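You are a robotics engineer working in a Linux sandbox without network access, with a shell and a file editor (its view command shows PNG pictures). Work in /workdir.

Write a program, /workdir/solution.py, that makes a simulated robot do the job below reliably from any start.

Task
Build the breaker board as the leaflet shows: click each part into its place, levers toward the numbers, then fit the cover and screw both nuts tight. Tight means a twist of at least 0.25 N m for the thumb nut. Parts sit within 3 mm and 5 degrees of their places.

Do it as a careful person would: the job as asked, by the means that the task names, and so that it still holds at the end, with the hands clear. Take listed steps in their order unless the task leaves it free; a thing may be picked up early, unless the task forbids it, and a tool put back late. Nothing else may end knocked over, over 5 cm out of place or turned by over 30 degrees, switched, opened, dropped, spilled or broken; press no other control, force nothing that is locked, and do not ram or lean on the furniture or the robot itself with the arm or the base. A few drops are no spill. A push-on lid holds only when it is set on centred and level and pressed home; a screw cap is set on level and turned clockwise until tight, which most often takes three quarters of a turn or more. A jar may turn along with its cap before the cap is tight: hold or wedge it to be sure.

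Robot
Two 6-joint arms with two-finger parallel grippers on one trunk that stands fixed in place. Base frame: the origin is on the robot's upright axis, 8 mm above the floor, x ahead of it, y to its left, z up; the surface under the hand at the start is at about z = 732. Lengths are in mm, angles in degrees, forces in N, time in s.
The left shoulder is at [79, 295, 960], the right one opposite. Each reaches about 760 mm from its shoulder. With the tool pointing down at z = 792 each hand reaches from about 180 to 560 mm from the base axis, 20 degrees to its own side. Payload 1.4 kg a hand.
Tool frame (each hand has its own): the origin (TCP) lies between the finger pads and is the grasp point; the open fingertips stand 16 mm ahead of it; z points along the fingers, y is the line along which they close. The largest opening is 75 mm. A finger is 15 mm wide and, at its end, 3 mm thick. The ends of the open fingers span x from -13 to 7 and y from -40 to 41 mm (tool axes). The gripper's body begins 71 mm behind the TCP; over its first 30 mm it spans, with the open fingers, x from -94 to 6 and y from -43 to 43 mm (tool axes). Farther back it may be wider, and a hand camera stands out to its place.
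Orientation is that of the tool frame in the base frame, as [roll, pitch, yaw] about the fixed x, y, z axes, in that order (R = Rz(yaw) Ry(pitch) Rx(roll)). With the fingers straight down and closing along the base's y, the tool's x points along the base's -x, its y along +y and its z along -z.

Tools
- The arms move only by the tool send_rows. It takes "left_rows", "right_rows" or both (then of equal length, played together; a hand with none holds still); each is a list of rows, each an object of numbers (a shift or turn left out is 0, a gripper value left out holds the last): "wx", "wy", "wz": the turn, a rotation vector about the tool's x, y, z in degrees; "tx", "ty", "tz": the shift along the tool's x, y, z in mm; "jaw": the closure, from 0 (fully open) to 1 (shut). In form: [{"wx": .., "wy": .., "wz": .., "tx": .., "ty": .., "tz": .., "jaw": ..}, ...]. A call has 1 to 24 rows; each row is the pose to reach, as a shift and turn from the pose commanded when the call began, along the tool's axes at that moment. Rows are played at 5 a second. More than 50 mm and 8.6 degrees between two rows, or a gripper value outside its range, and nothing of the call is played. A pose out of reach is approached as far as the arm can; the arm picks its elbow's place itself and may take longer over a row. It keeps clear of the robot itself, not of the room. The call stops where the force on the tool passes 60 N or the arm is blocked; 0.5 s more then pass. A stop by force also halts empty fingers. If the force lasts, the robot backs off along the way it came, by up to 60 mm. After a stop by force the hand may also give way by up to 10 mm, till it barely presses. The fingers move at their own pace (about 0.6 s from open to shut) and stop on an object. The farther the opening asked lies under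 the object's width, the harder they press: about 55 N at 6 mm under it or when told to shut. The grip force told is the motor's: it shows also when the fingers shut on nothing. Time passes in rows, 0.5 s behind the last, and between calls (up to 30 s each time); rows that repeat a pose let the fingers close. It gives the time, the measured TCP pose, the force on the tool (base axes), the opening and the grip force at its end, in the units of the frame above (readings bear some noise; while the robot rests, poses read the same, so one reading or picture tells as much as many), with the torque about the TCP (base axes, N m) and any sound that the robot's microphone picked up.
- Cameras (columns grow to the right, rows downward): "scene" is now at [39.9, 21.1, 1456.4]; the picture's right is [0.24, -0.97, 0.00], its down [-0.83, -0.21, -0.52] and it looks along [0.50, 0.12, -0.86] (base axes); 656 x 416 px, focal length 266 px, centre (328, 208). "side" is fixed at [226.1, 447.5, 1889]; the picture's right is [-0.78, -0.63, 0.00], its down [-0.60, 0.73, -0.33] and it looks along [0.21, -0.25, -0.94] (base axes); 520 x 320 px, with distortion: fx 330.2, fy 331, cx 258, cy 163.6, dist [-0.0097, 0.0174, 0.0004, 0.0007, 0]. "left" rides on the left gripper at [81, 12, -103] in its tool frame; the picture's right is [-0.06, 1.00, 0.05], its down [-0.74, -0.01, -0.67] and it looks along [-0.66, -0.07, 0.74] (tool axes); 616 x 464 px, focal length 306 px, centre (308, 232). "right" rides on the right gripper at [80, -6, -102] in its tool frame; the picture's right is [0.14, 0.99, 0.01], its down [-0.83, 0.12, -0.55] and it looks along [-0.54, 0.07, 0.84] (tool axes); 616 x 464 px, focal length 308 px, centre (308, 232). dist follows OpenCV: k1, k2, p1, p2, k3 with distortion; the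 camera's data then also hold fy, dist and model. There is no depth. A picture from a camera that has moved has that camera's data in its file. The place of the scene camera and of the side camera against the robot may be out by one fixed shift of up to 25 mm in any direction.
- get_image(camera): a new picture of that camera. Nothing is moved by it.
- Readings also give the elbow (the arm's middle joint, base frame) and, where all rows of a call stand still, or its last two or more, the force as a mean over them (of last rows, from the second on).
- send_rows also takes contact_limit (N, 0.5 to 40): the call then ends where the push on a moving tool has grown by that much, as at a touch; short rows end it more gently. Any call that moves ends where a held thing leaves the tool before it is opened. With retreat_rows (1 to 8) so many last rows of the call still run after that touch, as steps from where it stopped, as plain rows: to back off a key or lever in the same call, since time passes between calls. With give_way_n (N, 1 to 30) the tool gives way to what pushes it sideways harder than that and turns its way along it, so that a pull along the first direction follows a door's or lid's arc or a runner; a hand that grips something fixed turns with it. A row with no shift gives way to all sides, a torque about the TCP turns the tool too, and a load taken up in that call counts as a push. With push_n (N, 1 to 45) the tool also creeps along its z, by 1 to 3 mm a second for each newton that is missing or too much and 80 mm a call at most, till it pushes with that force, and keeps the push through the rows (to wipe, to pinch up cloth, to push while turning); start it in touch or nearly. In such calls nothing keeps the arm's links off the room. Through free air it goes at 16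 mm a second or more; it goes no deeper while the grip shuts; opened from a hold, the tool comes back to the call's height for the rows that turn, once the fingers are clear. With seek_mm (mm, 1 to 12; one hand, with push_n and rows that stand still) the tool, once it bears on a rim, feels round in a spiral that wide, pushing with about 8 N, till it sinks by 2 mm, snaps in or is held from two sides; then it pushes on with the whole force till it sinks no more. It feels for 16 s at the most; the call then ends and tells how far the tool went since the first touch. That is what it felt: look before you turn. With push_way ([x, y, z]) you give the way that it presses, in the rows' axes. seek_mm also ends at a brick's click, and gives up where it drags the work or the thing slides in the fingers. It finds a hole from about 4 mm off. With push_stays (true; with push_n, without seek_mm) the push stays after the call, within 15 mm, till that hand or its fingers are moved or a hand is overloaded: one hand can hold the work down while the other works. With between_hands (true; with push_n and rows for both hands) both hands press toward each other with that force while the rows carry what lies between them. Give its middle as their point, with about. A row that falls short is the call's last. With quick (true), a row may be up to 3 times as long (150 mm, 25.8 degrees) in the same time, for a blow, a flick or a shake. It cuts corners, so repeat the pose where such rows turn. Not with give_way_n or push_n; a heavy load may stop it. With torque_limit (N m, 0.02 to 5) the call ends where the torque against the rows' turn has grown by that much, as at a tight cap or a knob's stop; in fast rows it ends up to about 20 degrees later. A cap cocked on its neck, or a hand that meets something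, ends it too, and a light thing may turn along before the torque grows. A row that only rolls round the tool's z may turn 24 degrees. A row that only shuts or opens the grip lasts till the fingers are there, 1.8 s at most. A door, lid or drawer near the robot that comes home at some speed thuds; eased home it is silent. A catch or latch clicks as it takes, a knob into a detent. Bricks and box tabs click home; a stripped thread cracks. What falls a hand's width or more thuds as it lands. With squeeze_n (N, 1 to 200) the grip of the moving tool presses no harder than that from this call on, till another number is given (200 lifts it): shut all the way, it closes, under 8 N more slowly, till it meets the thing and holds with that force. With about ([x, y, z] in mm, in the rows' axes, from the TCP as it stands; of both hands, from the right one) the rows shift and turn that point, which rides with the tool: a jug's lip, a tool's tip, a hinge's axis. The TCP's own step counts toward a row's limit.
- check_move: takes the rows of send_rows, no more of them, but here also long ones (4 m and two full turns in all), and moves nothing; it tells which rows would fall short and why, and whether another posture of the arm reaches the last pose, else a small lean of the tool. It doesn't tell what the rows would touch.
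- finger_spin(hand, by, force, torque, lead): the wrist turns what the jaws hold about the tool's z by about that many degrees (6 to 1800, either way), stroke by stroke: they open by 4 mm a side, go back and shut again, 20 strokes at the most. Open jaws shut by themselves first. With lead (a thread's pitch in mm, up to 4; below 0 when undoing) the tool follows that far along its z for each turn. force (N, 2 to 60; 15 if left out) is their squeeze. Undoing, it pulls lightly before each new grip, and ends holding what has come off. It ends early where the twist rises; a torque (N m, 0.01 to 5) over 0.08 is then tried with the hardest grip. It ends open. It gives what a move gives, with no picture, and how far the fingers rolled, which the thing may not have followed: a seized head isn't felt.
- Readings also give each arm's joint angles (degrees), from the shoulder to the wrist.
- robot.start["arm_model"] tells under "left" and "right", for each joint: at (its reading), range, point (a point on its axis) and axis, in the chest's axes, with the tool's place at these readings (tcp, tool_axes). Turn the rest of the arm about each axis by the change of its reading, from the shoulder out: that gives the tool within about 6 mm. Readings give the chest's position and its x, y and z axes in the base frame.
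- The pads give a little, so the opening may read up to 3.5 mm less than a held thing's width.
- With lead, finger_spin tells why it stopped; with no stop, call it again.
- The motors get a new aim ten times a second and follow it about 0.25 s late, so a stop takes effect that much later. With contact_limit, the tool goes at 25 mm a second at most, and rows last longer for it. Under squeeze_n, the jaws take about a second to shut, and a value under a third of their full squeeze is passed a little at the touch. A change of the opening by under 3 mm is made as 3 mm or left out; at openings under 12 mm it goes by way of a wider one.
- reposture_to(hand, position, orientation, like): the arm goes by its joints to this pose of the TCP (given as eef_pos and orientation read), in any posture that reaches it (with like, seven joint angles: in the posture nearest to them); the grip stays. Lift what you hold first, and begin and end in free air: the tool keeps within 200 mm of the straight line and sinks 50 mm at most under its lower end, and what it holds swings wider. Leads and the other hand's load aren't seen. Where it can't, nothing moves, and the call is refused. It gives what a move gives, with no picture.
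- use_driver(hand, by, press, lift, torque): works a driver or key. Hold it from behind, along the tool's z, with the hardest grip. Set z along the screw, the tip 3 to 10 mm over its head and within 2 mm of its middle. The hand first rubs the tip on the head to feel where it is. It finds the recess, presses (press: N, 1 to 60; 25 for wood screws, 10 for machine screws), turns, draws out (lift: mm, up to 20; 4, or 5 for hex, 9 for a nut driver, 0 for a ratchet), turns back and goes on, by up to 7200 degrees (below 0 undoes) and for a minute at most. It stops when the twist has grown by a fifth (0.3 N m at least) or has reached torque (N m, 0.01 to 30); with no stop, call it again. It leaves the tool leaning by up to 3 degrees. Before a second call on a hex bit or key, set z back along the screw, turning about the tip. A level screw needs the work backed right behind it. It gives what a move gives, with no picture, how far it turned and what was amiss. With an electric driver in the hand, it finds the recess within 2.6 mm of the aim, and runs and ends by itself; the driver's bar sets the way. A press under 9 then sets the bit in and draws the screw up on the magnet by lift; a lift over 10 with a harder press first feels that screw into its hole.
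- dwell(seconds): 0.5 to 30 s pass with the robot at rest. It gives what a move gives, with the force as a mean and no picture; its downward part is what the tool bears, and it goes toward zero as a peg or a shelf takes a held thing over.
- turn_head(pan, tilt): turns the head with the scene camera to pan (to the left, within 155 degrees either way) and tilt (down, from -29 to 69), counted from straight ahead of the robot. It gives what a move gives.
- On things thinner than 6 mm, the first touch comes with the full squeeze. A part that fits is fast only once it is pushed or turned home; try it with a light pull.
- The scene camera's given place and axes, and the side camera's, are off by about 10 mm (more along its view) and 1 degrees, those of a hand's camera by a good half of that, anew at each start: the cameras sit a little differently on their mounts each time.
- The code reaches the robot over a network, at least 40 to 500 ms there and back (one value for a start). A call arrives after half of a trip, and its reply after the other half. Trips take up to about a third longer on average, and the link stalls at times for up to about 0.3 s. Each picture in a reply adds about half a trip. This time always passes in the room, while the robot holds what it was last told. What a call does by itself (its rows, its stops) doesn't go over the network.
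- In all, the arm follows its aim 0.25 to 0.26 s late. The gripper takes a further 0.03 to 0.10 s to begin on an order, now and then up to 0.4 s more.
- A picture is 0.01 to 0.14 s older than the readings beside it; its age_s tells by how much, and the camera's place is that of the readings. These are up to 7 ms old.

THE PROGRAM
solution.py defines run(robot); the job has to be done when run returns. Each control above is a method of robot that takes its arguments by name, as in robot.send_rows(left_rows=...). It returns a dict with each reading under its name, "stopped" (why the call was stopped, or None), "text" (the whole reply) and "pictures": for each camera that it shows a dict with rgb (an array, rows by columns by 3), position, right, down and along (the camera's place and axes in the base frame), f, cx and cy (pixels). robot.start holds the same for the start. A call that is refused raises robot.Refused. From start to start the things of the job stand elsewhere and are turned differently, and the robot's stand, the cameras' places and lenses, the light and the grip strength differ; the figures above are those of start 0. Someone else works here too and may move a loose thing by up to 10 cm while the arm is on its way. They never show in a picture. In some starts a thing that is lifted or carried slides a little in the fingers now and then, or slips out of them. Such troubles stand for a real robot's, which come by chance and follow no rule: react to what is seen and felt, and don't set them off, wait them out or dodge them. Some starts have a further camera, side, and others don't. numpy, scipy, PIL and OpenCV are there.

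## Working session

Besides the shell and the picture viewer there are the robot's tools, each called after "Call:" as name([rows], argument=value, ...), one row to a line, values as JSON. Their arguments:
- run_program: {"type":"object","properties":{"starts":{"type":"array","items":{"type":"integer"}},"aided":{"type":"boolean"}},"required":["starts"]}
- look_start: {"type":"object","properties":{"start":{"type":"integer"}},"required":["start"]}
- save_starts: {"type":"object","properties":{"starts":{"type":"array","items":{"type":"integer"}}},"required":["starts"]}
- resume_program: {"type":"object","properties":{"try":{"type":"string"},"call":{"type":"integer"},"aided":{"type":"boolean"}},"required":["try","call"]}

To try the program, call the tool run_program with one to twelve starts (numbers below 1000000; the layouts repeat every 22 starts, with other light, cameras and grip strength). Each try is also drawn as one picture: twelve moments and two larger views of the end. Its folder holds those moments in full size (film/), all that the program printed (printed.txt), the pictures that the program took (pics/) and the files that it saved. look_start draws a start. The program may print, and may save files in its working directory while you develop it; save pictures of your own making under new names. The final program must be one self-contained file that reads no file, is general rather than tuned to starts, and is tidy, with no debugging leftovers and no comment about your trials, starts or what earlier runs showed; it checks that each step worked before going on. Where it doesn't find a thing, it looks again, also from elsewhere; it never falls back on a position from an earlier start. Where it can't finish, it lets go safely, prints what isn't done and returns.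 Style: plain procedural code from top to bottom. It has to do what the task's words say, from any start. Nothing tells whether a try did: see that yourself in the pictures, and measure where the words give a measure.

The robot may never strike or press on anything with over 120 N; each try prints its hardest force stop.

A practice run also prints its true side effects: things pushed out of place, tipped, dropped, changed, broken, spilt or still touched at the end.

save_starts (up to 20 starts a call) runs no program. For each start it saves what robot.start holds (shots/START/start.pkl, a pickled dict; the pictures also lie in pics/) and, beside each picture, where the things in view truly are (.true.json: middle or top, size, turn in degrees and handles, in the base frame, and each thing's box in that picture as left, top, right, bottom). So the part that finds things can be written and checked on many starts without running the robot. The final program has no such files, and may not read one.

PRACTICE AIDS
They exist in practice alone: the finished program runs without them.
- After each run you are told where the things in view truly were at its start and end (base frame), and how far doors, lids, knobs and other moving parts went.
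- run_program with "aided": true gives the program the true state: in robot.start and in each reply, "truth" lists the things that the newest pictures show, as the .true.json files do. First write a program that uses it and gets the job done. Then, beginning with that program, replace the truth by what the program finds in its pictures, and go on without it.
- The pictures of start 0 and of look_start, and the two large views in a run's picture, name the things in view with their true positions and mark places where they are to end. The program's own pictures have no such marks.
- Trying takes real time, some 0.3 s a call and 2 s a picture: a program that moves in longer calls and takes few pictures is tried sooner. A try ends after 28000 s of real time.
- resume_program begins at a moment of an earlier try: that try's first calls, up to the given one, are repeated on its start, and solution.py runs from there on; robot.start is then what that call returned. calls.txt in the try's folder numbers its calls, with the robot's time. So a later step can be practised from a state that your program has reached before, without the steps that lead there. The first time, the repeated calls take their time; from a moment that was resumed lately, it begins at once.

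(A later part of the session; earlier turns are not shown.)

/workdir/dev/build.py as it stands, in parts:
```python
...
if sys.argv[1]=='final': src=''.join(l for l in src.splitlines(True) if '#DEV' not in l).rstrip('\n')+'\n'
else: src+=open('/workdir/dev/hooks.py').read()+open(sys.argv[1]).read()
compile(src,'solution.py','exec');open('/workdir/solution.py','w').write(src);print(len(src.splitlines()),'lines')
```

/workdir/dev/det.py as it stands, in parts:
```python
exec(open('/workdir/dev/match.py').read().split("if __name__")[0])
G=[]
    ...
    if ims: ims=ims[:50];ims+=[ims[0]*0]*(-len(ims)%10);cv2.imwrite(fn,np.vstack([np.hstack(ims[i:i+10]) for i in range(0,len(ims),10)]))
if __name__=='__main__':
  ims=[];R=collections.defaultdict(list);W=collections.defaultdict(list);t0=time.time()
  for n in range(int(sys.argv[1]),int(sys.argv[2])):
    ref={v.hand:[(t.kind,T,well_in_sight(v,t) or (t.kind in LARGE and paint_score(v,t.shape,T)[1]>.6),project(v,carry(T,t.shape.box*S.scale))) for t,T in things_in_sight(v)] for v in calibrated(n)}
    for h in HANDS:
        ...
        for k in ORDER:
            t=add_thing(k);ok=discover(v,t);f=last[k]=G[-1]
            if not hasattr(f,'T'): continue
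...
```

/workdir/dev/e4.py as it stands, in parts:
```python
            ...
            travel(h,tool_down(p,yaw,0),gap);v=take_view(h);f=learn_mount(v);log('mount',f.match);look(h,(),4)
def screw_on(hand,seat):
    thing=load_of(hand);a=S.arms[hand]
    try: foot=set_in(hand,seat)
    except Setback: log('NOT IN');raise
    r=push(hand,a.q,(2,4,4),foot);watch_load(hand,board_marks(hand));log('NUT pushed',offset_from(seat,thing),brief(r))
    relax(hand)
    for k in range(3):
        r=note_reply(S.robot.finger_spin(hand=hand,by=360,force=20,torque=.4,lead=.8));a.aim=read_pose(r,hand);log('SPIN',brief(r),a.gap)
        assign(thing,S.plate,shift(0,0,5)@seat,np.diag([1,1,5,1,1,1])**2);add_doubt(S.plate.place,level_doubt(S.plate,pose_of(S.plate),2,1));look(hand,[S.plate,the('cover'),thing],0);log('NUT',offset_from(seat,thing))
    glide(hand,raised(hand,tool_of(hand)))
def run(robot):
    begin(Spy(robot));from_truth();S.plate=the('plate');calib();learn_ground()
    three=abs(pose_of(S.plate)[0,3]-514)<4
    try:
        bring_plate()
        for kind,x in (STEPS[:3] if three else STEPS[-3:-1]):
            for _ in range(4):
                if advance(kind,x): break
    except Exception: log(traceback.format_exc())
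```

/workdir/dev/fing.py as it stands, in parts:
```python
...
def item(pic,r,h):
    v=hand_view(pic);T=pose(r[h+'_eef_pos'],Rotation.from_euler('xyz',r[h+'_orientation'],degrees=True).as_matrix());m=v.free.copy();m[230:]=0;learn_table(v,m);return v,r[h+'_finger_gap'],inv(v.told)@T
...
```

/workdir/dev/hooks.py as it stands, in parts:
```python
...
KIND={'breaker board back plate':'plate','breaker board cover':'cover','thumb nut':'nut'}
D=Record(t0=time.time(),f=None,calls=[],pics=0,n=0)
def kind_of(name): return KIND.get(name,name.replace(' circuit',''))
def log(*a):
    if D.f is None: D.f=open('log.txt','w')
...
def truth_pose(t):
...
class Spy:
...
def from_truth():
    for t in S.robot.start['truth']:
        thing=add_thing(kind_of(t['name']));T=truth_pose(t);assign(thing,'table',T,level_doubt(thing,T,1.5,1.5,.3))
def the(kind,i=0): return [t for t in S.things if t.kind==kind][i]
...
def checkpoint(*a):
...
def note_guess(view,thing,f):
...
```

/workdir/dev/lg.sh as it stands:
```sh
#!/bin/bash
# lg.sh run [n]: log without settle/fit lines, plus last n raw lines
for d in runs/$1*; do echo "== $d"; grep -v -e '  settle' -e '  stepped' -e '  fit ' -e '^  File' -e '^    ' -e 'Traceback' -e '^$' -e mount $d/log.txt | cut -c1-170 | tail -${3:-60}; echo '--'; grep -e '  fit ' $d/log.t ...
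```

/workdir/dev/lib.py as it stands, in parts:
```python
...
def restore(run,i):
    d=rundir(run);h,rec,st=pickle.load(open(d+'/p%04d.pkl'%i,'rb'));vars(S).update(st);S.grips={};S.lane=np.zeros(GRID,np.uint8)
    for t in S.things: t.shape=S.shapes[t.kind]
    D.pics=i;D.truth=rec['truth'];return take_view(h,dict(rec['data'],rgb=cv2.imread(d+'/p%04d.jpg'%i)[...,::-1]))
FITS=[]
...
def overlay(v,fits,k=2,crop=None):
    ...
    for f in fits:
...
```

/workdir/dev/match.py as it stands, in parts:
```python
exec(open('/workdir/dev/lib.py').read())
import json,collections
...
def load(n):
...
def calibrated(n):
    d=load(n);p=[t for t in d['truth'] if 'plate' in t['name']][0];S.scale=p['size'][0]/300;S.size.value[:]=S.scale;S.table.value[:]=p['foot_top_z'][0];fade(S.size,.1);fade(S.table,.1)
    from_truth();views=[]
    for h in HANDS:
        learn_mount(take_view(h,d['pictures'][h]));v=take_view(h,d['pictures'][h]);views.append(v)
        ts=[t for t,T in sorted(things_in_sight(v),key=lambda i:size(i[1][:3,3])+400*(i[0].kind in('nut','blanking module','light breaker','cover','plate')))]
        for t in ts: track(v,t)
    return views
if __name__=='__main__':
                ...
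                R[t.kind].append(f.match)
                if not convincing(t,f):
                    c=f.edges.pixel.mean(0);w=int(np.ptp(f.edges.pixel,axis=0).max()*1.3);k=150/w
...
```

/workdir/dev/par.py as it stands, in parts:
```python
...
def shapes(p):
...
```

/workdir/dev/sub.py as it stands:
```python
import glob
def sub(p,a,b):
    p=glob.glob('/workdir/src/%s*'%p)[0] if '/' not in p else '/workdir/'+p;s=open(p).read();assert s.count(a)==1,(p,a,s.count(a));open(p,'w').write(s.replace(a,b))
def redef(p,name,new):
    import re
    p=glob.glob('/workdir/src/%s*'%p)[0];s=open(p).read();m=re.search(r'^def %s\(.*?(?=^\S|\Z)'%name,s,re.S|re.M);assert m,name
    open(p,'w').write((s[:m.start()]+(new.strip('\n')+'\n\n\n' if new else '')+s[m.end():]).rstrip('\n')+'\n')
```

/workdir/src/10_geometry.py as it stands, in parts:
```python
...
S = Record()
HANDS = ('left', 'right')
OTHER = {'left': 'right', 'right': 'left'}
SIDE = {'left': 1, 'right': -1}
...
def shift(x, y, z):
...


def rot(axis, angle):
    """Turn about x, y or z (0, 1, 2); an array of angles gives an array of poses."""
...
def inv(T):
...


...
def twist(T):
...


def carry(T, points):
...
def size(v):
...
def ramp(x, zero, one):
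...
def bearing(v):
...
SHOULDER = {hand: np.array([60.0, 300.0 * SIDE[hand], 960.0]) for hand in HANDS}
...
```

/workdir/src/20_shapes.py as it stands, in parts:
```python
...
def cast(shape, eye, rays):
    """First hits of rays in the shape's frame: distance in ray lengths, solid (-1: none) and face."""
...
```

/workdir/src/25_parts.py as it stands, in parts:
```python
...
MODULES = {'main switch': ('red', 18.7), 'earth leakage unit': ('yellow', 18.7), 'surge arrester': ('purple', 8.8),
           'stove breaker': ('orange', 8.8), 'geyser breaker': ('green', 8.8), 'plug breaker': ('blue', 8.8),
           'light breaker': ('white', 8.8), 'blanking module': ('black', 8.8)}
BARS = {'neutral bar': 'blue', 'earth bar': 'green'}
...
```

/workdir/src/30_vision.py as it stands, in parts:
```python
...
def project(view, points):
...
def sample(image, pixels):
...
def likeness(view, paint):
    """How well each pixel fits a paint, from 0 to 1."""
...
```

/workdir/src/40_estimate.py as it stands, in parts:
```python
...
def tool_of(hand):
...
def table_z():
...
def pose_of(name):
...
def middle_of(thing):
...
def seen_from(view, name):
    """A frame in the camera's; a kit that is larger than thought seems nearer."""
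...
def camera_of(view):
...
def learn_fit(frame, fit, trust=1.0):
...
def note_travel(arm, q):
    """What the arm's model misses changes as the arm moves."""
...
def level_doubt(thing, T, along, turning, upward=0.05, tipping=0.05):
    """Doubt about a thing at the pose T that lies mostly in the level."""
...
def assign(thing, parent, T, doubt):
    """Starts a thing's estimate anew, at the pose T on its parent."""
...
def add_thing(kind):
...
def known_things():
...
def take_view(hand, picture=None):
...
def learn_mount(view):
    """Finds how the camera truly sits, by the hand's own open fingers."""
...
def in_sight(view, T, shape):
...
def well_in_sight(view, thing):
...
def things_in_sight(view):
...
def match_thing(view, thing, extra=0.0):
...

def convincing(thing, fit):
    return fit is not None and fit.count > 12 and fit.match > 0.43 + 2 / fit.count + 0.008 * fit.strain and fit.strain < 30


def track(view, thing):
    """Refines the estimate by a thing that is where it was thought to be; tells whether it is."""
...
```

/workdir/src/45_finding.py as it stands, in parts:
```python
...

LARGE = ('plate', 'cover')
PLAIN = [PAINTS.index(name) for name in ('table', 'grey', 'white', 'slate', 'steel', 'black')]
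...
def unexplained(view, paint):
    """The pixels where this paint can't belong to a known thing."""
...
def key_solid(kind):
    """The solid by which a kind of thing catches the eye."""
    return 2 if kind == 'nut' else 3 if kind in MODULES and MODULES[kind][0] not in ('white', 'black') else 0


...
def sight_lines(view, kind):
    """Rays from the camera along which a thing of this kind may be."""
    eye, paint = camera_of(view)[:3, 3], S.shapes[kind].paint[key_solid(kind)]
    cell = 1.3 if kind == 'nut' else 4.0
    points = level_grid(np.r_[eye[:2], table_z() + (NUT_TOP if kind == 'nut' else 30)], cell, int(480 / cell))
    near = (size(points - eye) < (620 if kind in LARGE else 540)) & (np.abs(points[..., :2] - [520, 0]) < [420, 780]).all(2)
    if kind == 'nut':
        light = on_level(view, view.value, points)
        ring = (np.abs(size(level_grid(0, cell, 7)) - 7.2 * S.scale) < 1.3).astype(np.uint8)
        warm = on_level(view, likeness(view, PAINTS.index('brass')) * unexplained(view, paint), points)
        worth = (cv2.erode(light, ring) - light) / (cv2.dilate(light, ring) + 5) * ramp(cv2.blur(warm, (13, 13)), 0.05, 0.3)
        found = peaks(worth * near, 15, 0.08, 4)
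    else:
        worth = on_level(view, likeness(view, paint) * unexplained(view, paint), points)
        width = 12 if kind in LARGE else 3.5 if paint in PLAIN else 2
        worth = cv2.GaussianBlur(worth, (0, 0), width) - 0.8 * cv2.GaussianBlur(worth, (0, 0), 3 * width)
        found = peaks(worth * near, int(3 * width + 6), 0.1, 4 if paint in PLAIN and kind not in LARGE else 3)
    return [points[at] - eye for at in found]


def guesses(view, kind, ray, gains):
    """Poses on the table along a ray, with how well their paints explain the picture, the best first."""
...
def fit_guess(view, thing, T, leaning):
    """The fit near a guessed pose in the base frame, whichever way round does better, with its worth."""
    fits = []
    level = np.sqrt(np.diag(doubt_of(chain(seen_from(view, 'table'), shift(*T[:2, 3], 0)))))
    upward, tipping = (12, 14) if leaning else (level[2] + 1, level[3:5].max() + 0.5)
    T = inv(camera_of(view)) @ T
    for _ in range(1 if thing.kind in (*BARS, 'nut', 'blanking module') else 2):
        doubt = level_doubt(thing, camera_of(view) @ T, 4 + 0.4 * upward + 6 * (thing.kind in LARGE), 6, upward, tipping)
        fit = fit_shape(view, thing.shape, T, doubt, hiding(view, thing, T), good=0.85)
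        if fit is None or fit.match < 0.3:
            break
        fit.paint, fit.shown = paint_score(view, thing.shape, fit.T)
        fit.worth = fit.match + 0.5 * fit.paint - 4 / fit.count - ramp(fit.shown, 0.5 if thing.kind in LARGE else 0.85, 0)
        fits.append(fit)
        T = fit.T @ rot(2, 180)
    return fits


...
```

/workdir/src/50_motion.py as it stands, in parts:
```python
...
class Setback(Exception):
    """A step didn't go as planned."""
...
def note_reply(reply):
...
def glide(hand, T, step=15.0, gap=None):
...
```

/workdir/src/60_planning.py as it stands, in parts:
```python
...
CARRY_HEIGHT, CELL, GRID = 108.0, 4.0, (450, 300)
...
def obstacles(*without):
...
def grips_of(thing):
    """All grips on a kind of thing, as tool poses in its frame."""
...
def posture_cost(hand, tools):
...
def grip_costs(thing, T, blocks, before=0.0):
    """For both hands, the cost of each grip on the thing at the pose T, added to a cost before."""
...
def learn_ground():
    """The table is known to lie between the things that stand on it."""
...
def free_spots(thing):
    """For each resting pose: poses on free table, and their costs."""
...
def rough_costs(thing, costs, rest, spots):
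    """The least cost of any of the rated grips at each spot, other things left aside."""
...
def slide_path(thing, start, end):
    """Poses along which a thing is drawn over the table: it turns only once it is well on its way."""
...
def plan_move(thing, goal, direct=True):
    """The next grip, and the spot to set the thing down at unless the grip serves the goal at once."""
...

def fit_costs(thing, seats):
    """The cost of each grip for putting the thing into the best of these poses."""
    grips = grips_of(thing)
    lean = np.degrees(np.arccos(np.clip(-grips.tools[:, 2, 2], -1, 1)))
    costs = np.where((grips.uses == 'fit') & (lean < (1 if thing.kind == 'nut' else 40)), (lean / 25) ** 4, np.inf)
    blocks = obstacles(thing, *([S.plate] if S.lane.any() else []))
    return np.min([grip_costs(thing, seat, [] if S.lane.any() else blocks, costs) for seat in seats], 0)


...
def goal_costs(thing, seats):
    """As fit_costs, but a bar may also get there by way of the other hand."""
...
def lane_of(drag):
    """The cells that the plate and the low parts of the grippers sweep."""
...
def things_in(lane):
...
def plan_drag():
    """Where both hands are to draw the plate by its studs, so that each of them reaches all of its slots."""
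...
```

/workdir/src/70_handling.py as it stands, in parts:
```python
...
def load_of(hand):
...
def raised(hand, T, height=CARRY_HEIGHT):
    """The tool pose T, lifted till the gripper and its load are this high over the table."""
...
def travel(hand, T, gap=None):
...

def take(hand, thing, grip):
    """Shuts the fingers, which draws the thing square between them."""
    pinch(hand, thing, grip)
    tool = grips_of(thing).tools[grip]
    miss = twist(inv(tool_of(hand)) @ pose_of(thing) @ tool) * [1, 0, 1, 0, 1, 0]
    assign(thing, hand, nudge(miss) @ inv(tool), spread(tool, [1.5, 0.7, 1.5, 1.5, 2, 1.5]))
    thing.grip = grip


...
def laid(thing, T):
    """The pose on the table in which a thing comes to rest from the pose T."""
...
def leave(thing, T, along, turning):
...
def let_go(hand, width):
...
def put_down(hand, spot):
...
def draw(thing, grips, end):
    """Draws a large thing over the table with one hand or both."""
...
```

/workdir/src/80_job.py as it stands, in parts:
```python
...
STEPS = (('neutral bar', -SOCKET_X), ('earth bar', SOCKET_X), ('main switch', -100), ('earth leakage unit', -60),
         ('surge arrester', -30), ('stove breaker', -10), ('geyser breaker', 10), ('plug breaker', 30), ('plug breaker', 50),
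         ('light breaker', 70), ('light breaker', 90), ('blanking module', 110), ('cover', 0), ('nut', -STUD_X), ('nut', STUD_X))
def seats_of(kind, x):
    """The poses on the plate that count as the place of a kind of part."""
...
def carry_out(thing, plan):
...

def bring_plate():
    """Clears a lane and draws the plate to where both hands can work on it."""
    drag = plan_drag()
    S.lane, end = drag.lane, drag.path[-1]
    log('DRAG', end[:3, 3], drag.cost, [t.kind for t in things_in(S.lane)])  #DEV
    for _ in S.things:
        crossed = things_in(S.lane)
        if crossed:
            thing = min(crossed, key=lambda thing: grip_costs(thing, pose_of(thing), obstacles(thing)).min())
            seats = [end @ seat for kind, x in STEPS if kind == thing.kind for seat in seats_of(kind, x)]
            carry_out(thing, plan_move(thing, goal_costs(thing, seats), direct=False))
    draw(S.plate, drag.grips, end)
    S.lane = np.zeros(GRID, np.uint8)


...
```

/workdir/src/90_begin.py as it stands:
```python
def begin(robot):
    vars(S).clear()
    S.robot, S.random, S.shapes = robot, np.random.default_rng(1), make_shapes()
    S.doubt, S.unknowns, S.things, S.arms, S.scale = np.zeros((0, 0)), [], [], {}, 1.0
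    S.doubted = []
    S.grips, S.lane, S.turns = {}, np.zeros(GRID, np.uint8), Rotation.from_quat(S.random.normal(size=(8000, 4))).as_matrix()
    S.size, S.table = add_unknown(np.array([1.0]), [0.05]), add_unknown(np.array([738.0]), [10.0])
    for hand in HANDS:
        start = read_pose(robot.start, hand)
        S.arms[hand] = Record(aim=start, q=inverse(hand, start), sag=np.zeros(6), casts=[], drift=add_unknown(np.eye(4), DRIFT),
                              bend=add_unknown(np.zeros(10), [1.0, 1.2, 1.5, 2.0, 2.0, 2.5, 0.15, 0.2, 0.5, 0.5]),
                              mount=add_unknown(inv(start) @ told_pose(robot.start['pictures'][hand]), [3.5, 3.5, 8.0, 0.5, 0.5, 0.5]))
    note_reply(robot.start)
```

View /workdir/v/a.png

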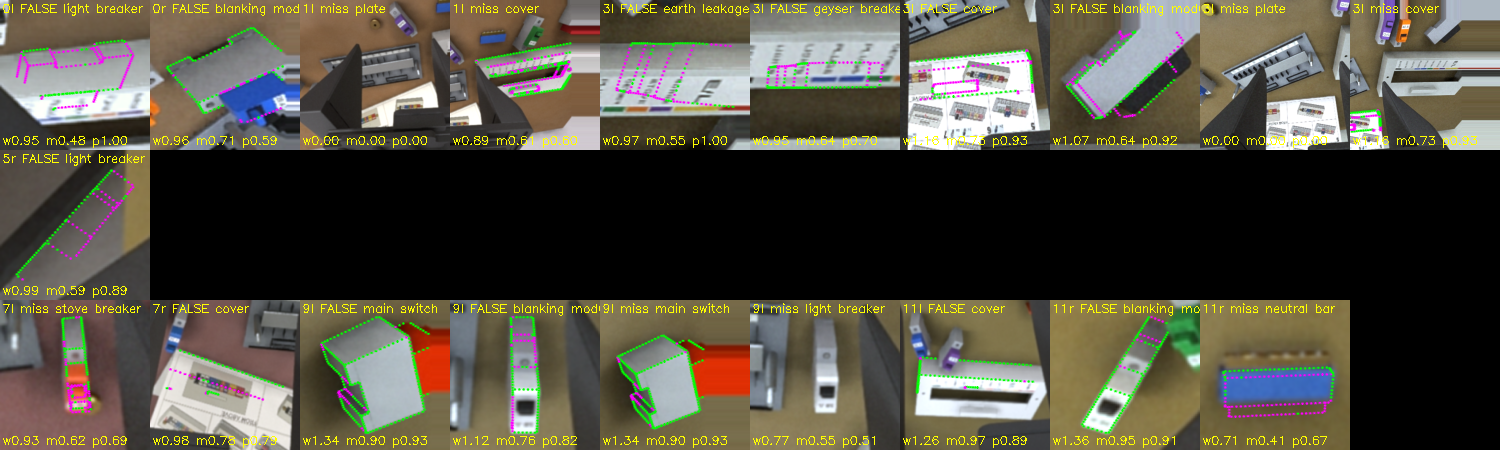

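```bash
cd /workdir && python3 - <<'EOF'
exec(open('dev/sub.py').read())
sub('45',"    return [points[at] - eye for at in found]","    return [(worth[at] * (1.6 - size(points[at] - eye) / 500), view, points[at] - eye) for at in found]")
sub('45','"""Rays from the camera along which a thing of this kind may be."""','"""Rays from the camera along which a thing of this kind may be, each with its promise and the view."""')
redef('45','paint_score','''
def paint_score(view, thing, T):
    """How well the paints on a thing's faces agree with the picture, and the part of it that shows."""
    shape = thing.shape
    box = project(view, carry(T, shape.box * S.scale))
    pixels = np.stack(np.meshgrid(*np.linspace(box.min(0), box.max(0), 45).T), -1).reshape(-1, 2)
    solid = cast(shape, inv(T)[:3, 3] / S.scale, np.c_[pixels - view.centre, np.full(len(pixels), view.f)] @ T[:3, :3])[1]
    shown = (solid >= 0) & (sample(view.free, pixels) > 0.99)
    paints, counts = np.unique(shape.paint[solid[shown]], return_counts=True)
    scores = [sample(likeness(view, paint), pixels[shown & (shape.paint[solid] == paint)]).mean() for paint in paints]
    nose = ramp((solid[shown] == NOSE).sum(), 0, 0.08 * shown.sum() + 1) if thing.kind in MODULES else 1
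    return nose * np.sqrt(counts) @ scores / (np.sqrt(counts).sum() + 1e-9), shown.sum() / max(1, (solid >= 0).sum())
''')
sub('45',"paint_score(view, thing.shape, fit.T)","paint_score(view, thing, fit.T)")
sub('45',"else 3 if kind in MODULES","else NOSE if kind in MODULES")
sub('45',"LARGE = ('plate', 'cover')","LARGE, NOSE = ('plate', 'cover'), 3")
sub('45',"- ramp(fit.shown, 0.5 if thing.kind in LARGE else 0.85, 0)","- ramp(fit.shown, 0.8 if thing.kind in LARGE else 0.95, 0)")
redef('45','discover','''
def revisit(view):
    note_travel(S.arms[view.hand], view.q)


def discover(views, thing, least=1.0, leaning=False):
    """Searches pictures for a thing whose place isn't known; tells whether it is found."""
    def gain(paint):
        rival = np.maximum(likeness(view, 0), 0.45) if paint else 0.3
        return cv2.blur((likeness(view, paint) - rival) * unexplained(view, paint), (3, 3)) * (1 if paint in PLAIN else 2)

    best, source = Record(worth=0.0), None
    for _, view, ray in sorted((line for view in views for line in sight_lines(view, thing.kind)), key=lambda line: -line[0])[:14]:
        if best.worth < 1.25:
            revisit(view)
            for score, T in guesses(view, thing.kind, ray, {paint: gain(paint) for paint in {0, *thing.shape.paint}}):
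                for fit in fit_guess(view, thing, T, leaning) if score > 0 else ():
                    if fit.worth > best.worth:
                        best, source = fit, view
    note_guess(source, thing, best)  #DEV
    if best.worth < least - 0.15 * (thing.kind == 'nut'):
        return False
    revisit(source)
    T = inv(pose_of('table')) @ camera_of(source) @ best.T
    T = T if leaning else laid(thing, T)
    assign(thing, 'table', T, level_doubt(thing, T, 200, 60, *((30, 30) if leaning else ())))
    learn_fit(seen_from(source, thing), best, 0.25)
    for view in views:
        if view is not source and in_sight(view, inv(camera_of(view)) @ pose_of(thing), thing.shape):
            revisit(view)
            fit = match_thing(view, thing)
            if convincing(fit) and fit.match > 0.72 and fit.count > 35:
                learn_fit(seen_from(view, thing), fit, 0.25)
    return True
''')
sub('40',"def convincing(thing, fit)","def convincing(fit)");sub('40',"convincing(thing, fit)","convincing(fit)")
sub('dev/match.py',"convincing(t,f)","convincing(f)")
EOF
cat > src/78_survey.py <<'EOF'
# ---------------------------------------------------------------- keeping track of the table

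KIT = ('main switch', 'earth leakage unit', 'surge arrester', 'geyser breaker', 'plug breaker', 'plug breaker', 'stove breaker',
       'neutral bar', 'earth bar', 'plate', 'cover', 'light breaker', 'light breaker', 'blanking module', 'nut', 'nut')


def view_of(hand, place, height=340.0, aside=0.0):
    """Takes a picture that looks down on a place of the table, past the hand's fingers."""
    mount = S.arms[hand].mount.value
    turns, tilts = (grid.ravel() for grid in np.meshgrid(np.arange(-60, 61, 15), np.arange(-25, 41, 5)))
    tools = rot(2, bearing(place - SHOULDER[hand][:2]) + turns) @ rot(1, 180 - tilts)
    rays = tools[:, :3, :3] @ mount[:3, :3] @ [0, -0.3, 1]
    tools[:, :3, 3] = np.r_[place, table_z()] + rays * height / rays[:, 2:] - tools[:, :3, :3] @ mount[:3, 3]
    costs = posture_cost(hand, tools) + np.abs(tilts) / 8 + np.abs(turns - aside) / 15
    if np.isfinite(costs.min()):
        travel(hand, tools[costs.argmin()], 75)
    return take_view(hand)


def lost_things():
    return [thing for thing in S.things if thing.parent is None]


def search(views, least=1.0, leaning=False):
    postures = {hand: arm.q for hand, arm in S.arms.items()}
    for thing in lost_things():
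        discover(views, thing, least, leaning)
    for hand, q in postures.items():
        note_travel(S.arms[hand], q)


def survey(places, height, aside):
    """Pictures of the whole table, each hand taking its own side."""
    views = []
    for hand in HANDS:
        for x, y in places:
            views.append(view_of(hand, np.array([x, y * SIDE[hand]]), height, aside * SIDE[hand]))
            learn_mount(views[-1])
            review(views[-1])
    for view in views:
        revisit(view)
    return views


def review(view):
    """Follows the things in a picture, and gives up the places of loose ones that plainly aren't there."""
    for thing, T in sorted(things_in_sight(view), key=lambda item: size(item[1][:3, 3])):
        if not track(view, thing) and thing.parent == 'table' and thing.kind not in LARGE and size(T[:3, 3]) < 420:
            if well_in_sight(view, thing):
                thing.parent = None


def find_all(near=()):
    """Looks for the things whose places aren't known: near these places first, then all over the table."""
    views = []
    for place in near:
        for height, aside in ((340, 0), (300, 45), (300, -45)):
            if lost_things():
                views.append(view_of(HANDS[int(place[1] < 0)], place[:2], height, aside))
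                review(views[-1])
                search(views[-1:], 1.12)
    search(views, 1.12, leaning=True)
    search(views)
    for places, height, aside in ((((300, 450), (600, 500), (640, 160), (330, 110)), 340, 0),
                                  (((230, 400), (450, 580), (730, 400), (720, 90), (470, 280), (450, 0), (240, 90)), 290, -30)):
        if lost_things():
            views += survey(places, height, aside)
            search(views, 1.1)
    for least, leaning in ((1.0, False), (1.0, True), (0.9, False)):
        search(views, least, leaning)
    if lost_things():
        raise Setback("can't find the " + ', the '.join(thing.kind for thing in lost_things()))


def free_hands():
    """Takes the empty hands off everything, then sets down what a hand still holds."""
    for hand, arm in S.arms.items():
        thing = load_of(hand)
        if thing and arm.gap < 4:
            leave(thing, pose_of(thing), 50, 90)
            S.doubted.append(thing)
        if not load_of(hand):
            let_go(hand, arm.gap)
            if load_of(OTHER[hand]) and size(tool_of('left')[:3, 3] - tool_of('right')[:3, 3]) < 120:
                glide(hand, tool_of(hand) @ shift(0, 0, -50), 10)
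        glide(hand, raised(hand, tool_of(hand)))
    for hand in HANDS:
        if load_of(hand):
            put_down(hand, spot_for(hand, load_of(hand)))


def recover():
    free_hands()
    near = [middle_of(thing) for thing in S.doubted if thing.parent == 'table']
    while S.doubted:
        S.doubted.pop().parent = None
    find_all(near)
EOF
python3 - <<'EOF'
exec(open('/workdir/dev/sub.py').read())
sub('78',"""    for view in views:
        revisit(view)
    return views""","    return views")
sub('60','''def fit_costs(''','''def spot_for(hand, thing):
    """Where a hand can set down its load as it holds it."""
    before = np.full((2, len(grips_of(thing).costs)), np.inf)
    before[HANDS.index(hand), thing.grip] = 0
    blocks, options = obstacles(thing), []
    for rest, spots, costs in free_spots(thing):
        for i in np.argsort(costs + rough_costs(thing, before, rest, spots))[:60]:
            options.append((costs[i] + grip_costs(thing, spots[i], blocks, before).min(), spots[i]))
    return min([(30.0, thing.origin)] + options, key=lambda option: option[0])[1]


def fit_costs(''')
sub('70',"""    take(hand, thing, grip)
    glide(hand, raised""","""    thing.origin = pose_of(thing)
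    take(hand, thing, grip)
    glide(hand, raised""")
redef('80','bring_plate','''
def bring_plate(drag):
    """Clears a thing out of the plate's lane, or draws the plate once the lane is clear; tells whether it is there."""
    checkpoint('plate')  #DEV
    end = drag.path[-1]
    if size((pose_of(S.plate) - end)[:2, 3]) < 25:
        return True
    drag.path = slide_path(S.plate, pose_of(S.plate), end)
    S.lane = lane_of(drag)
    crossed = things_in(S.lane)
    log('DRAG', end[:3, 3], drag.cost, [t.kind for t in crossed])  #DEV
    if crossed:
        thing = min(crossed, key=lambda thing: grip_costs(thing, pose_of(thing), obstacles(thing)).min())
        seats = [end @ seat for kind, x in STEPS if kind == thing.kind for seat in seats_of(kind, x)]
        carry_out(thing, plan_move(thing, goal_costs(thing, seats), direct=False))
    else:
        draw(S.plate, drag.grips, end)
    return False
''')
open('/workdir/src/80_job.py','a').write('''

def persist(step, *arguments):
    """Repeats a step till it tells that it is done, and sets things right after each setback."""
    setbacks, upset = 0, False
    for _ in range(25):
        try:
            if upset:
                recover()
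            upset = False
            if step(*arguments):
                return
        except (Setback, S.robot.Refused) as setback:
            log('SETBACK', setback)  #DEV
            setbacks, upset = setbacks + 1, True
            if setbacks > D.most: raise  #DEV
            if setbacks > 9:
                raise
    raise Setback('a step is getting nowhere')
''')
sub('90',"    note_reply(robot.start)","""    note_reply(robot.start)
    for kind in KIT:
        add_thing(kind)
    S.plate = S.things[KIT.index('plate')]""")
sub('dev/hooks.py',"thing=add_thing(kind_of(t['name']))","thing=[x for x in lost_things() if x.kind==kind_of(t['name'])][0]")
sub('dev/hooks.py',"pics=0,n=0)","pics=0,n=0,most=3)")
open('/workdir/dev/hooks.py','a').write('''def against_truth(truth):
    bad=[];es=[]
    for t in truth:
        k=kind_of(t['name']);T=shift(0,0,table_z())@truth_pose(t);c=[x for x in known_things() if x.kind==k]
        if not c: bad.append(k+' lost');continue
        m=min(c,key=lambda x:size(middle_of(x)-t['centre']));d=size(middle_of(m)[:2]-t['centre'][:2]);es.append(d)
        a=0 if k=='nut' else min(size(twist(inv(T@rot(2,z))@pose_of(m))[3:]) for z in((0,180) if k in(*BARS,'blanking module') else (0,)))
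        if d>12 or a>6: bad.append('%s %.0fmm %.0fdeg'%(k,d,a))
    p=[t for t in truth if 'plate' in t['name']][0]
    log('TRUTH err %.1f max %.1f scale %.3f/%.3f z %.1f/%.0f'%(np.median(es),max(es),S.scale,p['size'][0]/300,table_z(),p['foot_top_z'][0]),bad)
''')
s=open('/workdir/dev/e4.py').read()
s=s[s.index('def screw_on'):s.index('def run')]+'''def run(robot):
    begin(Spy(robot))
    try:
        find_all();against_truth(robot.start['truth']);learn_ground()
        three=pose_of(S.plate)[0,3]<535
        persist(bring_plate,plan_drag());S.lane=S.lane*0
        for kind,x in (STEPS[:3] if three else STEPS[-3:-1]): persist(advance,kind,x)
    except Exception: log(traceback.format_exc())
'''
open('/workdir/dev/e4.py','w').write(s)
open('/workdir/dev/e5.py','w').write('''def run(robot):
    begin(Spy(robot));pickle.dump(robot.start['truth'],open('truth.pkl','wb'))
    try: survey(((300, 450), (600, 500), (640, 160), (330, 110)), 340, 0)
    except Exception: log(traceback.format_exc());print(traceback.format_exc())
''')
EOF
python3 dev/build.py dev/e5.py
```

```text
2029 lines
```

Call:
run_program(starts=[0,2,7,9,10,15], aided=true)

```text
start 0: the program ran to its end; ended at 27 s after 17 calls; force stops 0; side effects: none; picture: runs/016_start0/film.png
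truly, at the start (base frame, mm): breaker board back plate middle [649.0, 169.0, 768.0], turned -113.0 degrees; breaker board cover middle [671.0, 523.0, 767.0], turned -78.0 degrees; main switch middle [309.0, 524.0, 751.0], turned 109.0 degrees; earth leakage unit middle [390.0, -365.0, 751.0], turned -120.0 degrees; surge arrester middle [449.0, 470.0, 769.0], turned 79.0 degrees; stove circuit breaker middle [519.0, -126.0, 769.0], turned -123.0 degrees; geyser circuit breaker middle [685.0, -30.0, 769.0], turned -68.0 degrees; plug circuit breaker middle [476.0, -285.0, 769.0], turned -104.0 degrees; plug circuit breaker middle [493.0, -17.0, 769.0], turned 44.0 degrees; light circuit breaker middle [512.0, 394.0, 769.0], turned -76.0 degrees; light circuit breaker middle [733.0, -229.0, 769.0], turned -55.0 degrees; blanking module middle [375.0, 338.0, 741.0], turned 19.0 degrees; neutral bar middle [518.0, 301.0, 738.0], turned -141.0 degrees; earth bar middle [513.0, -215.0, 738.0], turned 7.0 degrees; thumb nut middle [748.0, -63.0, 739.0], turned -169.0 degrees; thumb nut middle [465.0, 230.0, 739.0], turned -37.0 degrees
truly, at the end (base frame, mm): breaker board back plate middle [649.0, 169.0, 768.0], turned -113.0 degrees; breaker board cover middle [671.0, 523.0, 767.0], turned -78.0 degrees; main switch middle [309.0, 524.0, 751.0], turned 109.0 degrees; earth leakage unit middle [390.0, -365.0, 751.0], turned -120.0 degrees; surge arrester middle [449.0, 470.0, 769.0], turned 79.0 degrees; stove circuit breaker middle [519.0, -126.0, 769.0], turned -123.0 degrees; geyser circuit breaker middle [685.0, -30.0, 769.0], turned -68.0 degrees; plug circuit breaker middle [476.0, -285.0, 769.0], turned -104.0 degrees; plug circuit breaker middle [493.0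, -17.0, 769.0], turned 44.0 degrees; light circuit breaker middle [512.0, 394.0, 769.0], turned -76.0 degrees; light circuit breaker middle [733.0, -229.0, 769.0], turned -55.0 degrees; blanking module middle [375.0, 338.0, 741.0], turned 19.0 degrees; neutral bar middle [518.0, 301.0, 738.0], turned -141.0 degrees; earth bar middle [513.0, -215.0, 738.0], turned 7.0 degrees; thumb nut middle [748.0, -63.0, 739.0], turned -169.0 degrees; thumb nut middle [465.0, 230.0, 739.0], turned -37.0 degrees

start 2: the program ran to its end; ended at 33 s after 18 calls; force stops 0; side effects: none; picture: runs/016_start2/film.png
truly, at the start (base frame, mm): breaker board back plate middle [581.0, 138.0, 783.0], turned -92.0 degrees; breaker board cover middle [724.0, 528.0, 782.0], turned -175.0 degrees; main switch middle [292.0, 555.0, 766.0], turned -34.0 degrees; earth leakage unit middle [383.0, -256.0, 766.0], turned 77.0 degrees; surge arrester middle [504.0, 345.0, 784.0], turned -69.0 degrees; stove circuit breaker middle [472.0, -367.0, 784.0], turned -78.0 degrees; geyser circuit breaker middle [586.0, -225.0, 784.0], turned 78.0 degrees; plug circuit breaker middle [504.0, -185.0, 784.0], turned 104.0 degrees; plug circuit breaker middle [597.0, -108.0, 784.0], turned -90.0 degrees; light circuit breaker middle [707.0, -219.0, 784.0], turned 94.0 degrees; light circuit breaker middle [443.0, 489.0, 784.0], turned 94.0 degrees; blanking module middle [387.0, 310.0, 756.0], turned -48.0 degrees; neutral bar middle [334.0, -25.0, 753.0], turned -127.0 degrees; earth bar middle [390.0, 108.0, 753.0], turned -103.0 degrees; thumb nut middle [500.0, -40.0, 755.0], turned -152.0 degrees; thumb nut middle [339.0, 158.0, 755.0], turned -77.0 degrees
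truly, at the end (base frame, mm): breaker board back plate middle [581.0, 138.0, 783.0], turned -92.0 degrees; breaker board cover middle [724.0, 528.0, 782.0], turned -175.0 degrees; main switch middle [292.0, 555.0, 766.0], turned -34.0 degrees; earth leakage unit middle [383.0, -256.0, 766.0], turned 77.0 degrees; surge arrester middle [504.0, 345.0, 784.0], turned -69.0 degrees; stove circuit breaker middle [472.0, -367.0, 784.0], turned -78.0 degrees; geyser circuit breaker middle [586.0, -225.0, 784.0], turned 78.0 degrees; plug circuit breaker middle [504.0, -185.0, 784.0], turned 104.0 degrees; plug circuit breaker middle [597.0, -108.0, 784.0], turned -90.0 degrees; light circuit breaker middle [707.0, -219.0, 784.0], turned 94.0 degrees; light circuit breaker middle [443.0, 489.0, 784.0], turned 94.0 degrees; blanking module middle [387.0, 310.0, 756.0], turned -48.0 degrees; neutral bar middle [334.0, -25.0, 753.0], turned -127.0 degrees; earth bar middle [390.0, 108.0, 753.0], turned -103.0 degrees; thumb nut middle [500.0, -40.0, 755.0], turned -152.0 degrees; thumb nut middle [339.0, 158.0, 755.0], turned -77.0 degrees

start 7: the program ran to its end; ended at 29 s after 18 calls; force stops 0; side effects: none; picture: runs/016_start7/film.png
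truly, at the start (base frame, mm): breaker board back plate middle [512.0, -3.0, 776.0], turned -82.0 degrees; breaker board cover middle [664.0, 334.0, 775.0], turned 155.0 degrees; main switch middle [348.0, 333.0, 761.0], turned -29.0 degrees; earth leakage unit middle [369.0, -245.0, 761.0], turned 75.0 degrees; surge arrester middle [535.0, -294.0, 777.0], turned -119.0 degrees; stove circuit breaker middle [545.0, 170.0, 777.0], turned -90.0 degrees; geyser circuit breaker middle [253.0, -412.0, 777.0], turned -82.0 degrees; plug circuit breaker middle [493.0, -447.0, 777.0], turned -77.0 degrees; plug circuit breaker middle [560.0, -255.0, 777.0], turned 80.0 degrees; light circuit breaker middle [513.0, 247.0, 777.0], turned 77.0 degrees; light circuit breaker middle [562.0, -368.0, 777.0], turned -85.0 degrees; blanking module middle [341.0, 57.0, 751.0], turned 18.0 degrees; neutral bar middle [339.0, -33.0, 749.0], turned 9.0 degrees; earth bar middle [219.0, -17.0, 749.0], turned 83.0 degrees; thumb nut middle [449.0, -514.0, 750.0], turned 116.0 degrees; thumb nut middle [611.0, 187.0, 750.0], turned -104.0 degrees
truly, at the end (base frame, mm): breaker board back plate middle [512.0, -3.0, 776.0], turned -82.0 degrees; breaker board cover middle [664.0, 334.0, 775.0], turned 155.0 degrees; main switch middle [348.0, 333.0, 761.0], turned -29.0 degrees; earth leakage unit middle [369.0, -245.0, 761.0], turned 75.0 degrees; surge arrester middle [535.0, -294.0, 777.0], turned -119.0 degrees; stove circuit breaker middle [545.0, 170.0, 777.0], turned -90.0 degrees; geyser circuit breaker middle [253.0, -412.0, 777.0], turned -82.0 degrees; plug circuit breaker middle [493.0, -447.0, 777.0], turned -77.0 degrees; plug circuit breaker middle [560.0, -255.0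, 777.0], turned 80.0 degrees; light circuit breaker middle [513.0, 247.0, 777.0], turned 77.0 degrees; light circuit breaker middle [562.0, -368.0, 777.0], turned -85.0 degrees; blanking module middle [341.0, 57.0, 751.0], turned 18.0 degrees; neutral bar middle [339.0, -33.0, 749.0], turned 9.0 degrees; earth bar middle [219.0, -17.0, 749.0], turned 83.0 degrees; thumb nut middle [449.0, -514.0, 750.0], turned 116.0 degrees; thumb nut middle [611.0, 187.0, 750.0], turned -104.0 degrees

start 9: the program ran to its end; ended at 32 s after 18 calls; force stops 0; side effects: none; picture: runs/016_start9/film.png
truly, at the start (base frame, mm): breaker board back plate middle [545.0, -39.0, 779.0], turned -90.0 degrees; breaker board cover middle [812.0, 286.0, 777.0], turned 166.0 degrees; main switch middle [382.0, 387.0, 761.0], turned 127.0 degrees; earth leakage unit middle [379.0, -351.0, 761.0], turned 121.0 degrees; surge arrester middle [671.0, -449.0, 780.0], turned 81.0 degrees; stove circuit breaker middle [558.0, -392.0, 780.0], turned -102.0 degrees; geyser circuit breaker middle [521.0, 302.0, 780.0], turned 84.0 degrees; plug circuit breaker middle [509.0, -244.0, 780.0], turned -107.0 degrees; plug circuit breaker middle [527.0, -562.0, 780.0], turned -85.0 degrees; light circuit breaker middle [524.0, 161.0, 780.0], turned -86.0 degrees; light circuit breaker middle [500.0, -477.0, 780.0], turned -100.0 degrees; blanking module middle [652.0, 463.0, 750.0], turned -28.0 degrees; neutral bar middle [394.0, -146.0, 747.0], turned -25.0 degrees; earth bar middle [377.0, 26.0, 747.0], turned 7.0 degrees; thumb nut middle [654.0, -661.0, 749.0], turned -175.0 degrees; thumb nut middle [293.0, -117.0, 749.0], turned -36.0 degrees
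truly, at the end (base frame, mm): breaker board back plate middle [545.0, -39.0, 779.0], turned -90.0 degrees; breaker board cover middle [812.0, 286.0, 777.0], turned 166.0 degrees; main switch middle [382.0, 387.0, 761.0], turned 127.0 degrees; earth leakage unit middle [379.0, -351.0, 761.0], turned 121.0 degrees; surge arrester middle [671.0, -449.0, 780.0], turned 81.0 degrees; stove circuit breaker middle [558.0, -392.0, 780.0], turned -102.0 degrees; geyser circuit breaker middle [521.0, 302.0, 780.0], turned 84.0 degrees; plug circuit breaker middle [509.0, -244.0, 780.0], turned -107.0 degrees; plug circuit breaker middle [527.0, -562.0, 780.0], turned -85.0 degrees; light circuit breaker middle [524.0, 161.0, 780.0], turned -86.0 degrees; light circuit breaker middle [500.0, -477.0, 780.0], turned -100.0 degrees; blanking module middle [652.0, 463.0, 750.0], turned -28.0 degrees; neutral bar middle [394.0, -146.0, 747.0], turned -25.0 degrees; earth bar middle [377.0, 26.0, 747.0], turned 7.0 degrees; thumb nut middle [654.0, -661.0, 749.0], turned -175.0 degrees; thumb nut middle [293.0, -117.0, 749.0], turned -36.0 degrees

start 10: the program ran to its end; ended at 28 s after 18 calls; force stops 0; side effects: none; picture: runs/016_start10/film.png
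truly, at the start (base frame, mm): breaker board back plate middle [591.0, -31.0, 769.0], turned 82.0 degrees; breaker board cover middle [701.0, 321.0, 767.0], turned -98.0 degrees; main switch middle [450.0, 315.0, 752.0], turned -53.0 degrees; earth leakage unit middle [354.0, -299.0, 752.0], turned -80.0 degrees; surge arrester middle [381.0, -473.0, 770.0], turned -99.0 degrees; stove circuit breaker middle [479.0, -358.0, 770.0], turned 65.0 degrees; geyser circuit breaker middle [653.0, -311.0, 770.0], turned -121.0 degrees; plug circuit breaker middle [643.0, -246.0, 770.0], turned 73.0 degrees; plug circuit breaker middle [505.0, -443.0, 770.0], turned 77.0 degrees; light circuit breaker middle [566.0, 321.0, 770.0], turned -126.0 degrees; light circuit breaker middle [503.0, 221.0, 770.0], turned 82.0 degrees; blanking module middle [497.0, 521.0, 742.0], turned -53.0 degrees; neutral bar middle [348.0, -94.0, 739.0], turned 168.0 degrees; earth bar middle [738.0, -383.0, 739.0], turned -120.0 degrees; thumb nut middle [417.0, 180.0, 741.0], turned -3.0 degrees; thumb nut middle [481.0, -212.0, 741.0], turned -35.0 degrees
truly, at the end (base frame, mm): breaker board back plate middle [591.0, -31.0, 769.0], turned 82.0 degrees; breaker board cover middle [701.0, 321.0, 767.0], turned -98.0 degrees; main switch middle [450.0, 315.0, 752.0], turned -53.0 degrees; earth leakage unit middle [354.0, -299.0, 752.0], turned -80.0 degrees; surge arrester middle [381.0, -473.0, 770.0], turned -99.0 degrees; stove circuit breaker middle [479.0, -358.0, 770.0], turned 65.0 degrees; geyser circuit breaker middle [653.0, -311.0, 770.0], turned -121.0 degrees; plug circuit breaker middle [643.0, -246.0, 770.0], turned 73.0 degrees; plug circuit breaker middle [505.0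, -443.0, 770.0], turned 77.0 degrees; light circuit breaker middle [566.0, 321.0, 770.0], turned -126.0 degrees; light circuit breaker middle [503.0, 221.0, 770.0], turned 82.0 degrees; blanking module middle [497.0, 521.0, 742.0], turned -53.0 degrees; neutral bar middle [348.0, -94.0, 739.0], turned 168.0 degrees; earth bar middle [738.0, -383.0, 739.0], turned -120.0 degrees; thumb nut middle [417.0, 180.0, 741.0], turned -3.0 degrees; thumb nut middle [481.0, -212.0, 741.0], turned -35.0 degrees

start 15: the program ran to its end; ended at 32 s after 17 calls; force stops 0; side effects: none; picture: runs/016_start15/film.png
truly, at the start (base frame, mm): breaker board back plate middle [557.0, -38.0, 771.0], turned -89.0 degrees; breaker board cover middle [824.0, 353.0, 769.0], turned 68.0 degrees; main switch middle [675.0, -434.0, 755.0], turned -28.0 degrees; earth leakage unit middle [333.0, 439.0, 755.0], turned -130.0 degrees; surge arrester middle [509.0, -431.0, 772.0], turned -106.0 degrees; stove circuit breaker middle [526.0, 259.0, 772.0], turned -121.0 degrees; geyser circuit breaker middle [421.0, -461.0, 772.0], turned 57.0 degrees; plug circuit breaker middle [480.0, -241.0, 772.0], turned 57.0 degrees; plug circuit breaker middle [399.0, -329.0, 772.0], turned 43.0 degrees; light circuit breaker middle [382.0, 143.0, 772.0], turned -72.0 degrees; light circuit breaker middle [541.0, -305.0, 772.0], turned 97.0 degrees; blanking module middle [589.0, 410.0, 745.0], turned 175.0 degrees; neutral bar middle [424.0, -79.0, 742.0], turned -98.0 degrees; earth bar middle [239.0, -234.0, 742.0], turned -35.0 degrees; thumb nut middle [364.0, -191.0, 744.0], turned -123.0 degrees; thumb nut middle [426.0, 17.0, 744.0], turned -20.0 degrees
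truly, at the end (base frame, mm): breaker board back plate middle [557.0, -38.0, 771.0], turned -89.0 degrees; breaker board cover middle [824.0, 353.0, 769.0], turned 68.0 degrees; main switch middle [675.0, -434.0, 755.0], turned -28.0 degrees; earth leakage unit middle [333.0, 439.0, 755.0], turned -130.0 degrees; surge arrester middle [509.0, -431.0, 772.0], turned -106.0 degrees; stove circuit breaker middle [526.0, 259.0, 772.0], turned -121.0 degrees; geyser circuit breaker middle [421.0, -461.0, 772.0], turned 57.0 degrees; plug circuit breaker middle [480.0, -241.0, 772.0], turned 57.0 degrees; plug circuit breaker middle [399.0, -329.0, 772.0], turned 43.0 degrees; light circuit breaker middle [382.0, 143.0, 772.0], turned -72.0 degrees; light circuit breaker middle [541.0, -305.0, 772.0], turned 97.0 degrees; blanking module middle [589.0, 410.0, 745.0], turned 175.0 degrees; neutral bar middle [424.0, -79.0, 742.0], turned -98.0 degrees; earth bar middle [239.0, -234.0, 742.0], turned -35.0 degrees; thumb nut middle [364.0, -191.0, 744.0], turned -123.0 degrees; thumb nut middle [426.0, 17.0, 744.0], turned -20.0 degrees
```

```bash
cd /workdir && cat > dev/surv.py <<'EOF'
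exec(open('/workdir/dev/lib.py').read())
import json
def note_fit(*a): pass
G=[]
def note_guess(view,thing,f): G.append((view,thing,f))
def replay(d,n=8):
    views=[]
    for i in range(1,n+1):
        h,rec,st=pickle.load(open(d+'/p%04d.pkl'%i,'rb'))
        if i==1:
            vars(S).update(st);S.grips={};S.lane=np.zeros(GRID,np.uint8)
            for t in S.things: t.shape=S.shapes[t.kind]
        for k in HANDS: note_travel(S.arms[k],st['arms'][k].q);S.arms[k].gap=st['arms'][k].gap
        v=take_view(h,dict(rec['data'],rgb=cv2.imread(d+'/p%04d.jpg'%i)[...,::-1]));v.i=i;v.mount=learn_mount(v).match;views.append(v)
    return views
if __name__=='__main__':
  for d in sys.argv[2:]:
    t0=time.time();G.clear();views=replay(d);search(views,1.1)
    for least in(1.0,.9): search(views,least)
    print(d,'mount',np.array([v.mount for v in views]),' '.join('%s%.2f'%(t.kind[:4],f.worth) for v,t,f in G),'%.0fs'%(time.time()-t0));against_truth(pickle.load(open(d+'/truth.pkl','rb')))
    ims=[cv2.resize(overlay(v,[f for w,t,f in G if w is v],1),None,fx=.7,fy=.7,interpolation=cv2.INTER_AREA)[::-1,::-1] for v in views]
    cv2.imwrite(sys.argv[1],np.vstack([np.hstack(ims[:4]),np.hstack(ims[4:])]))
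EOF
(python3 dev/surv.py v/b.png runs/016_start{0,2,7} > /tmp/a.txt 2>&1 &  python3 dev/surv.py v/a.png runs/016_start{9,10,15} > /tmp/b.txt 2>&1; wait); cat /tmp/a.txt /tmp/b.txt
```

```text
runs/016_start0 mount [0.98 0.93 0.98 0.99 1.   1.   1.   1.  ] main1.35 eart1.18 surg1.07 geys1.08 plug1.25 plug1.30 stov1.28 neut1.21 eart1.38 plat1.16 cove1.05 ligh1.35 ligh0.94 blan1.36 nut1.25 nut0.51 surg1.08 geys0.00 cove1.05 ligh1.39 nut0.00 geys0.00 nut0.00 76s
TRUTH err 32.2 max 380.7 scale 1.014/1.023 z 734.9/732 ['plate 36mm 3deg', 'cover 48mm 3deg', 'main switch 32mm 3deg', 'earth leakage unit 27mm 3deg', 'surge arrester 37mm 4deg', 'stove breaker 27mm 3deg', 'geyser breaker lost', 'plug breaker 29mm 3deg', 'plug breaker 25mm 3deg', 'light breaker 36mm 4deg', 'light breaker 41mm 3deg', 'blanking module 27mm 2deg', 'neutral bar 32mm 3deg', 'earth bar 29mm 3deg', 'nut 381mm 0deg', 'nut 28mm 0deg']
runs/016_start2 mount [0.98 0.98 1.   0.99 0.94 0.99 0.99 1.  ] main0.88 eart1.44 surg1.30 geys1.26 plug1.29 plug1.18 stov1.01 neut1.13 eart0.87 plat1.38 cove1.06 ligh1.42 ligh1.33 blan1.30 nut1.15 nut1.11 main0.88 stov1.01 eart0.90 cove1.06 main0.88 eart0.86 51s
TRUTH err 11.1 max 13.9 scale 1.024/1.023 z 744.4/747 ['plate 12mm 1deg', 'cover 13mm 0deg', 'main switch lost', 'surge arrester 13mm 0deg', 'light breaker 14mm 1deg', 'blanking module 13mm 1deg', 'neutral bar 13mm 0deg', 'earth bar lost']
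runs/016_start7 mount [0.98 0.91 0.97 0.97 0.99 1.   0.97 0.96] main1.42 eart1.42 surg1.26 geys1.03 plug1.27 plug1.18 stov1.19 neut1.15 eart1.32 plat1.36 cove1.07 ligh1.34 ligh1.38 blan1.33 nut1.15 nut1.14 geys1.05 cove1.07 57s
TRUTH err 11.5 max 16.9 scale 0.924/0.923 z 743.2/743 ['cover 17mm 1deg', 'surge arrester 14mm 1deg', 'plug breaker 15mm 1deg', 'plug breaker 14mm 1deg', 'light breaker 15mm 1deg', 'nut 15mm 0deg', 'nut 13mm 0deg']
runs/016_start9 mount [1.   0.75 0.92 0.98 1.   0.99 0.99 0.95] main1.18 eart1.07 surg1.20 geys1.32 plug1.26 plug1.26 stov1.20 neut1.15 eart1.38 plat1.37 cove1.13 ligh1.33 ligh1.39 blan1.37 nut1.27 nut0.82 eart1.08 nut0.00 nut0.00 48s
TRUTH err 16.1 max 654.5 scale 1.060/1.077 z 745.8/741 ['plate 15mm 1deg', 'cover 24mm 2deg', 'earth leakage unit 16mm 1deg', 'surge arrester 22mm 2deg', 'stove breaker 18mm 1deg', 'geyser breaker 14mm 1deg', 'plug breaker 16mm 1deg', 'plug breaker 20mm 2deg', 'light breaker 12mm 1deg', 'light breaker 18mm 1deg', 'blanking module 18mm 1deg', 'neutral bar 13mm 1deg', 'nut 655mm 0deg']
runs/016_start10 mount [0.97 0.9  0.97 0.99 0.94 1.   0.99 0.96] main1.41 eart1.18 surg1.10 geys1.29 plug1.26 plug1.13 stov1.29 neut1.27 eart1.03 plat1.35 cove1.07 ligh1.43 ligh1.36 blan1.43 nut1.28 nut0.99 surg1.10 eart1.03 cove1.08 49s
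TRUTH err 9.2 max 13.9 scale 1.004/1.007 z 734.0/733 ['cover 13mm 1deg', 'main switch 12mm 1deg', 'light breaker 13mm 1deg', 'blanking module 14mm 0deg']
runs/016_start15 mount [1.   0.87 0.99 0.98 0.99 0.98 0.99 0.98] main1.31 eart1.15 surg1.07 geys1.18 plug1.28 plug1.18 stov1.22 neut1.11 eart1.26 plat1.37 cove1.13 ligh1.40 ligh1.31 blan1.42 nut1.10 nut1.07 surg1.06 47s
TRUTH err 10.6 max 25.0 scale 0.963/0.960 z 733.9/737 ['plate 13mm 2deg', 'cover 25mm 2deg', 'earth leakage unit 22mm 1deg', 'stove breaker 20mm 2deg', 'light breaker 17mm 1deg', 'blanking module 23mm 2deg', 'nut 14mm 0deg']
```

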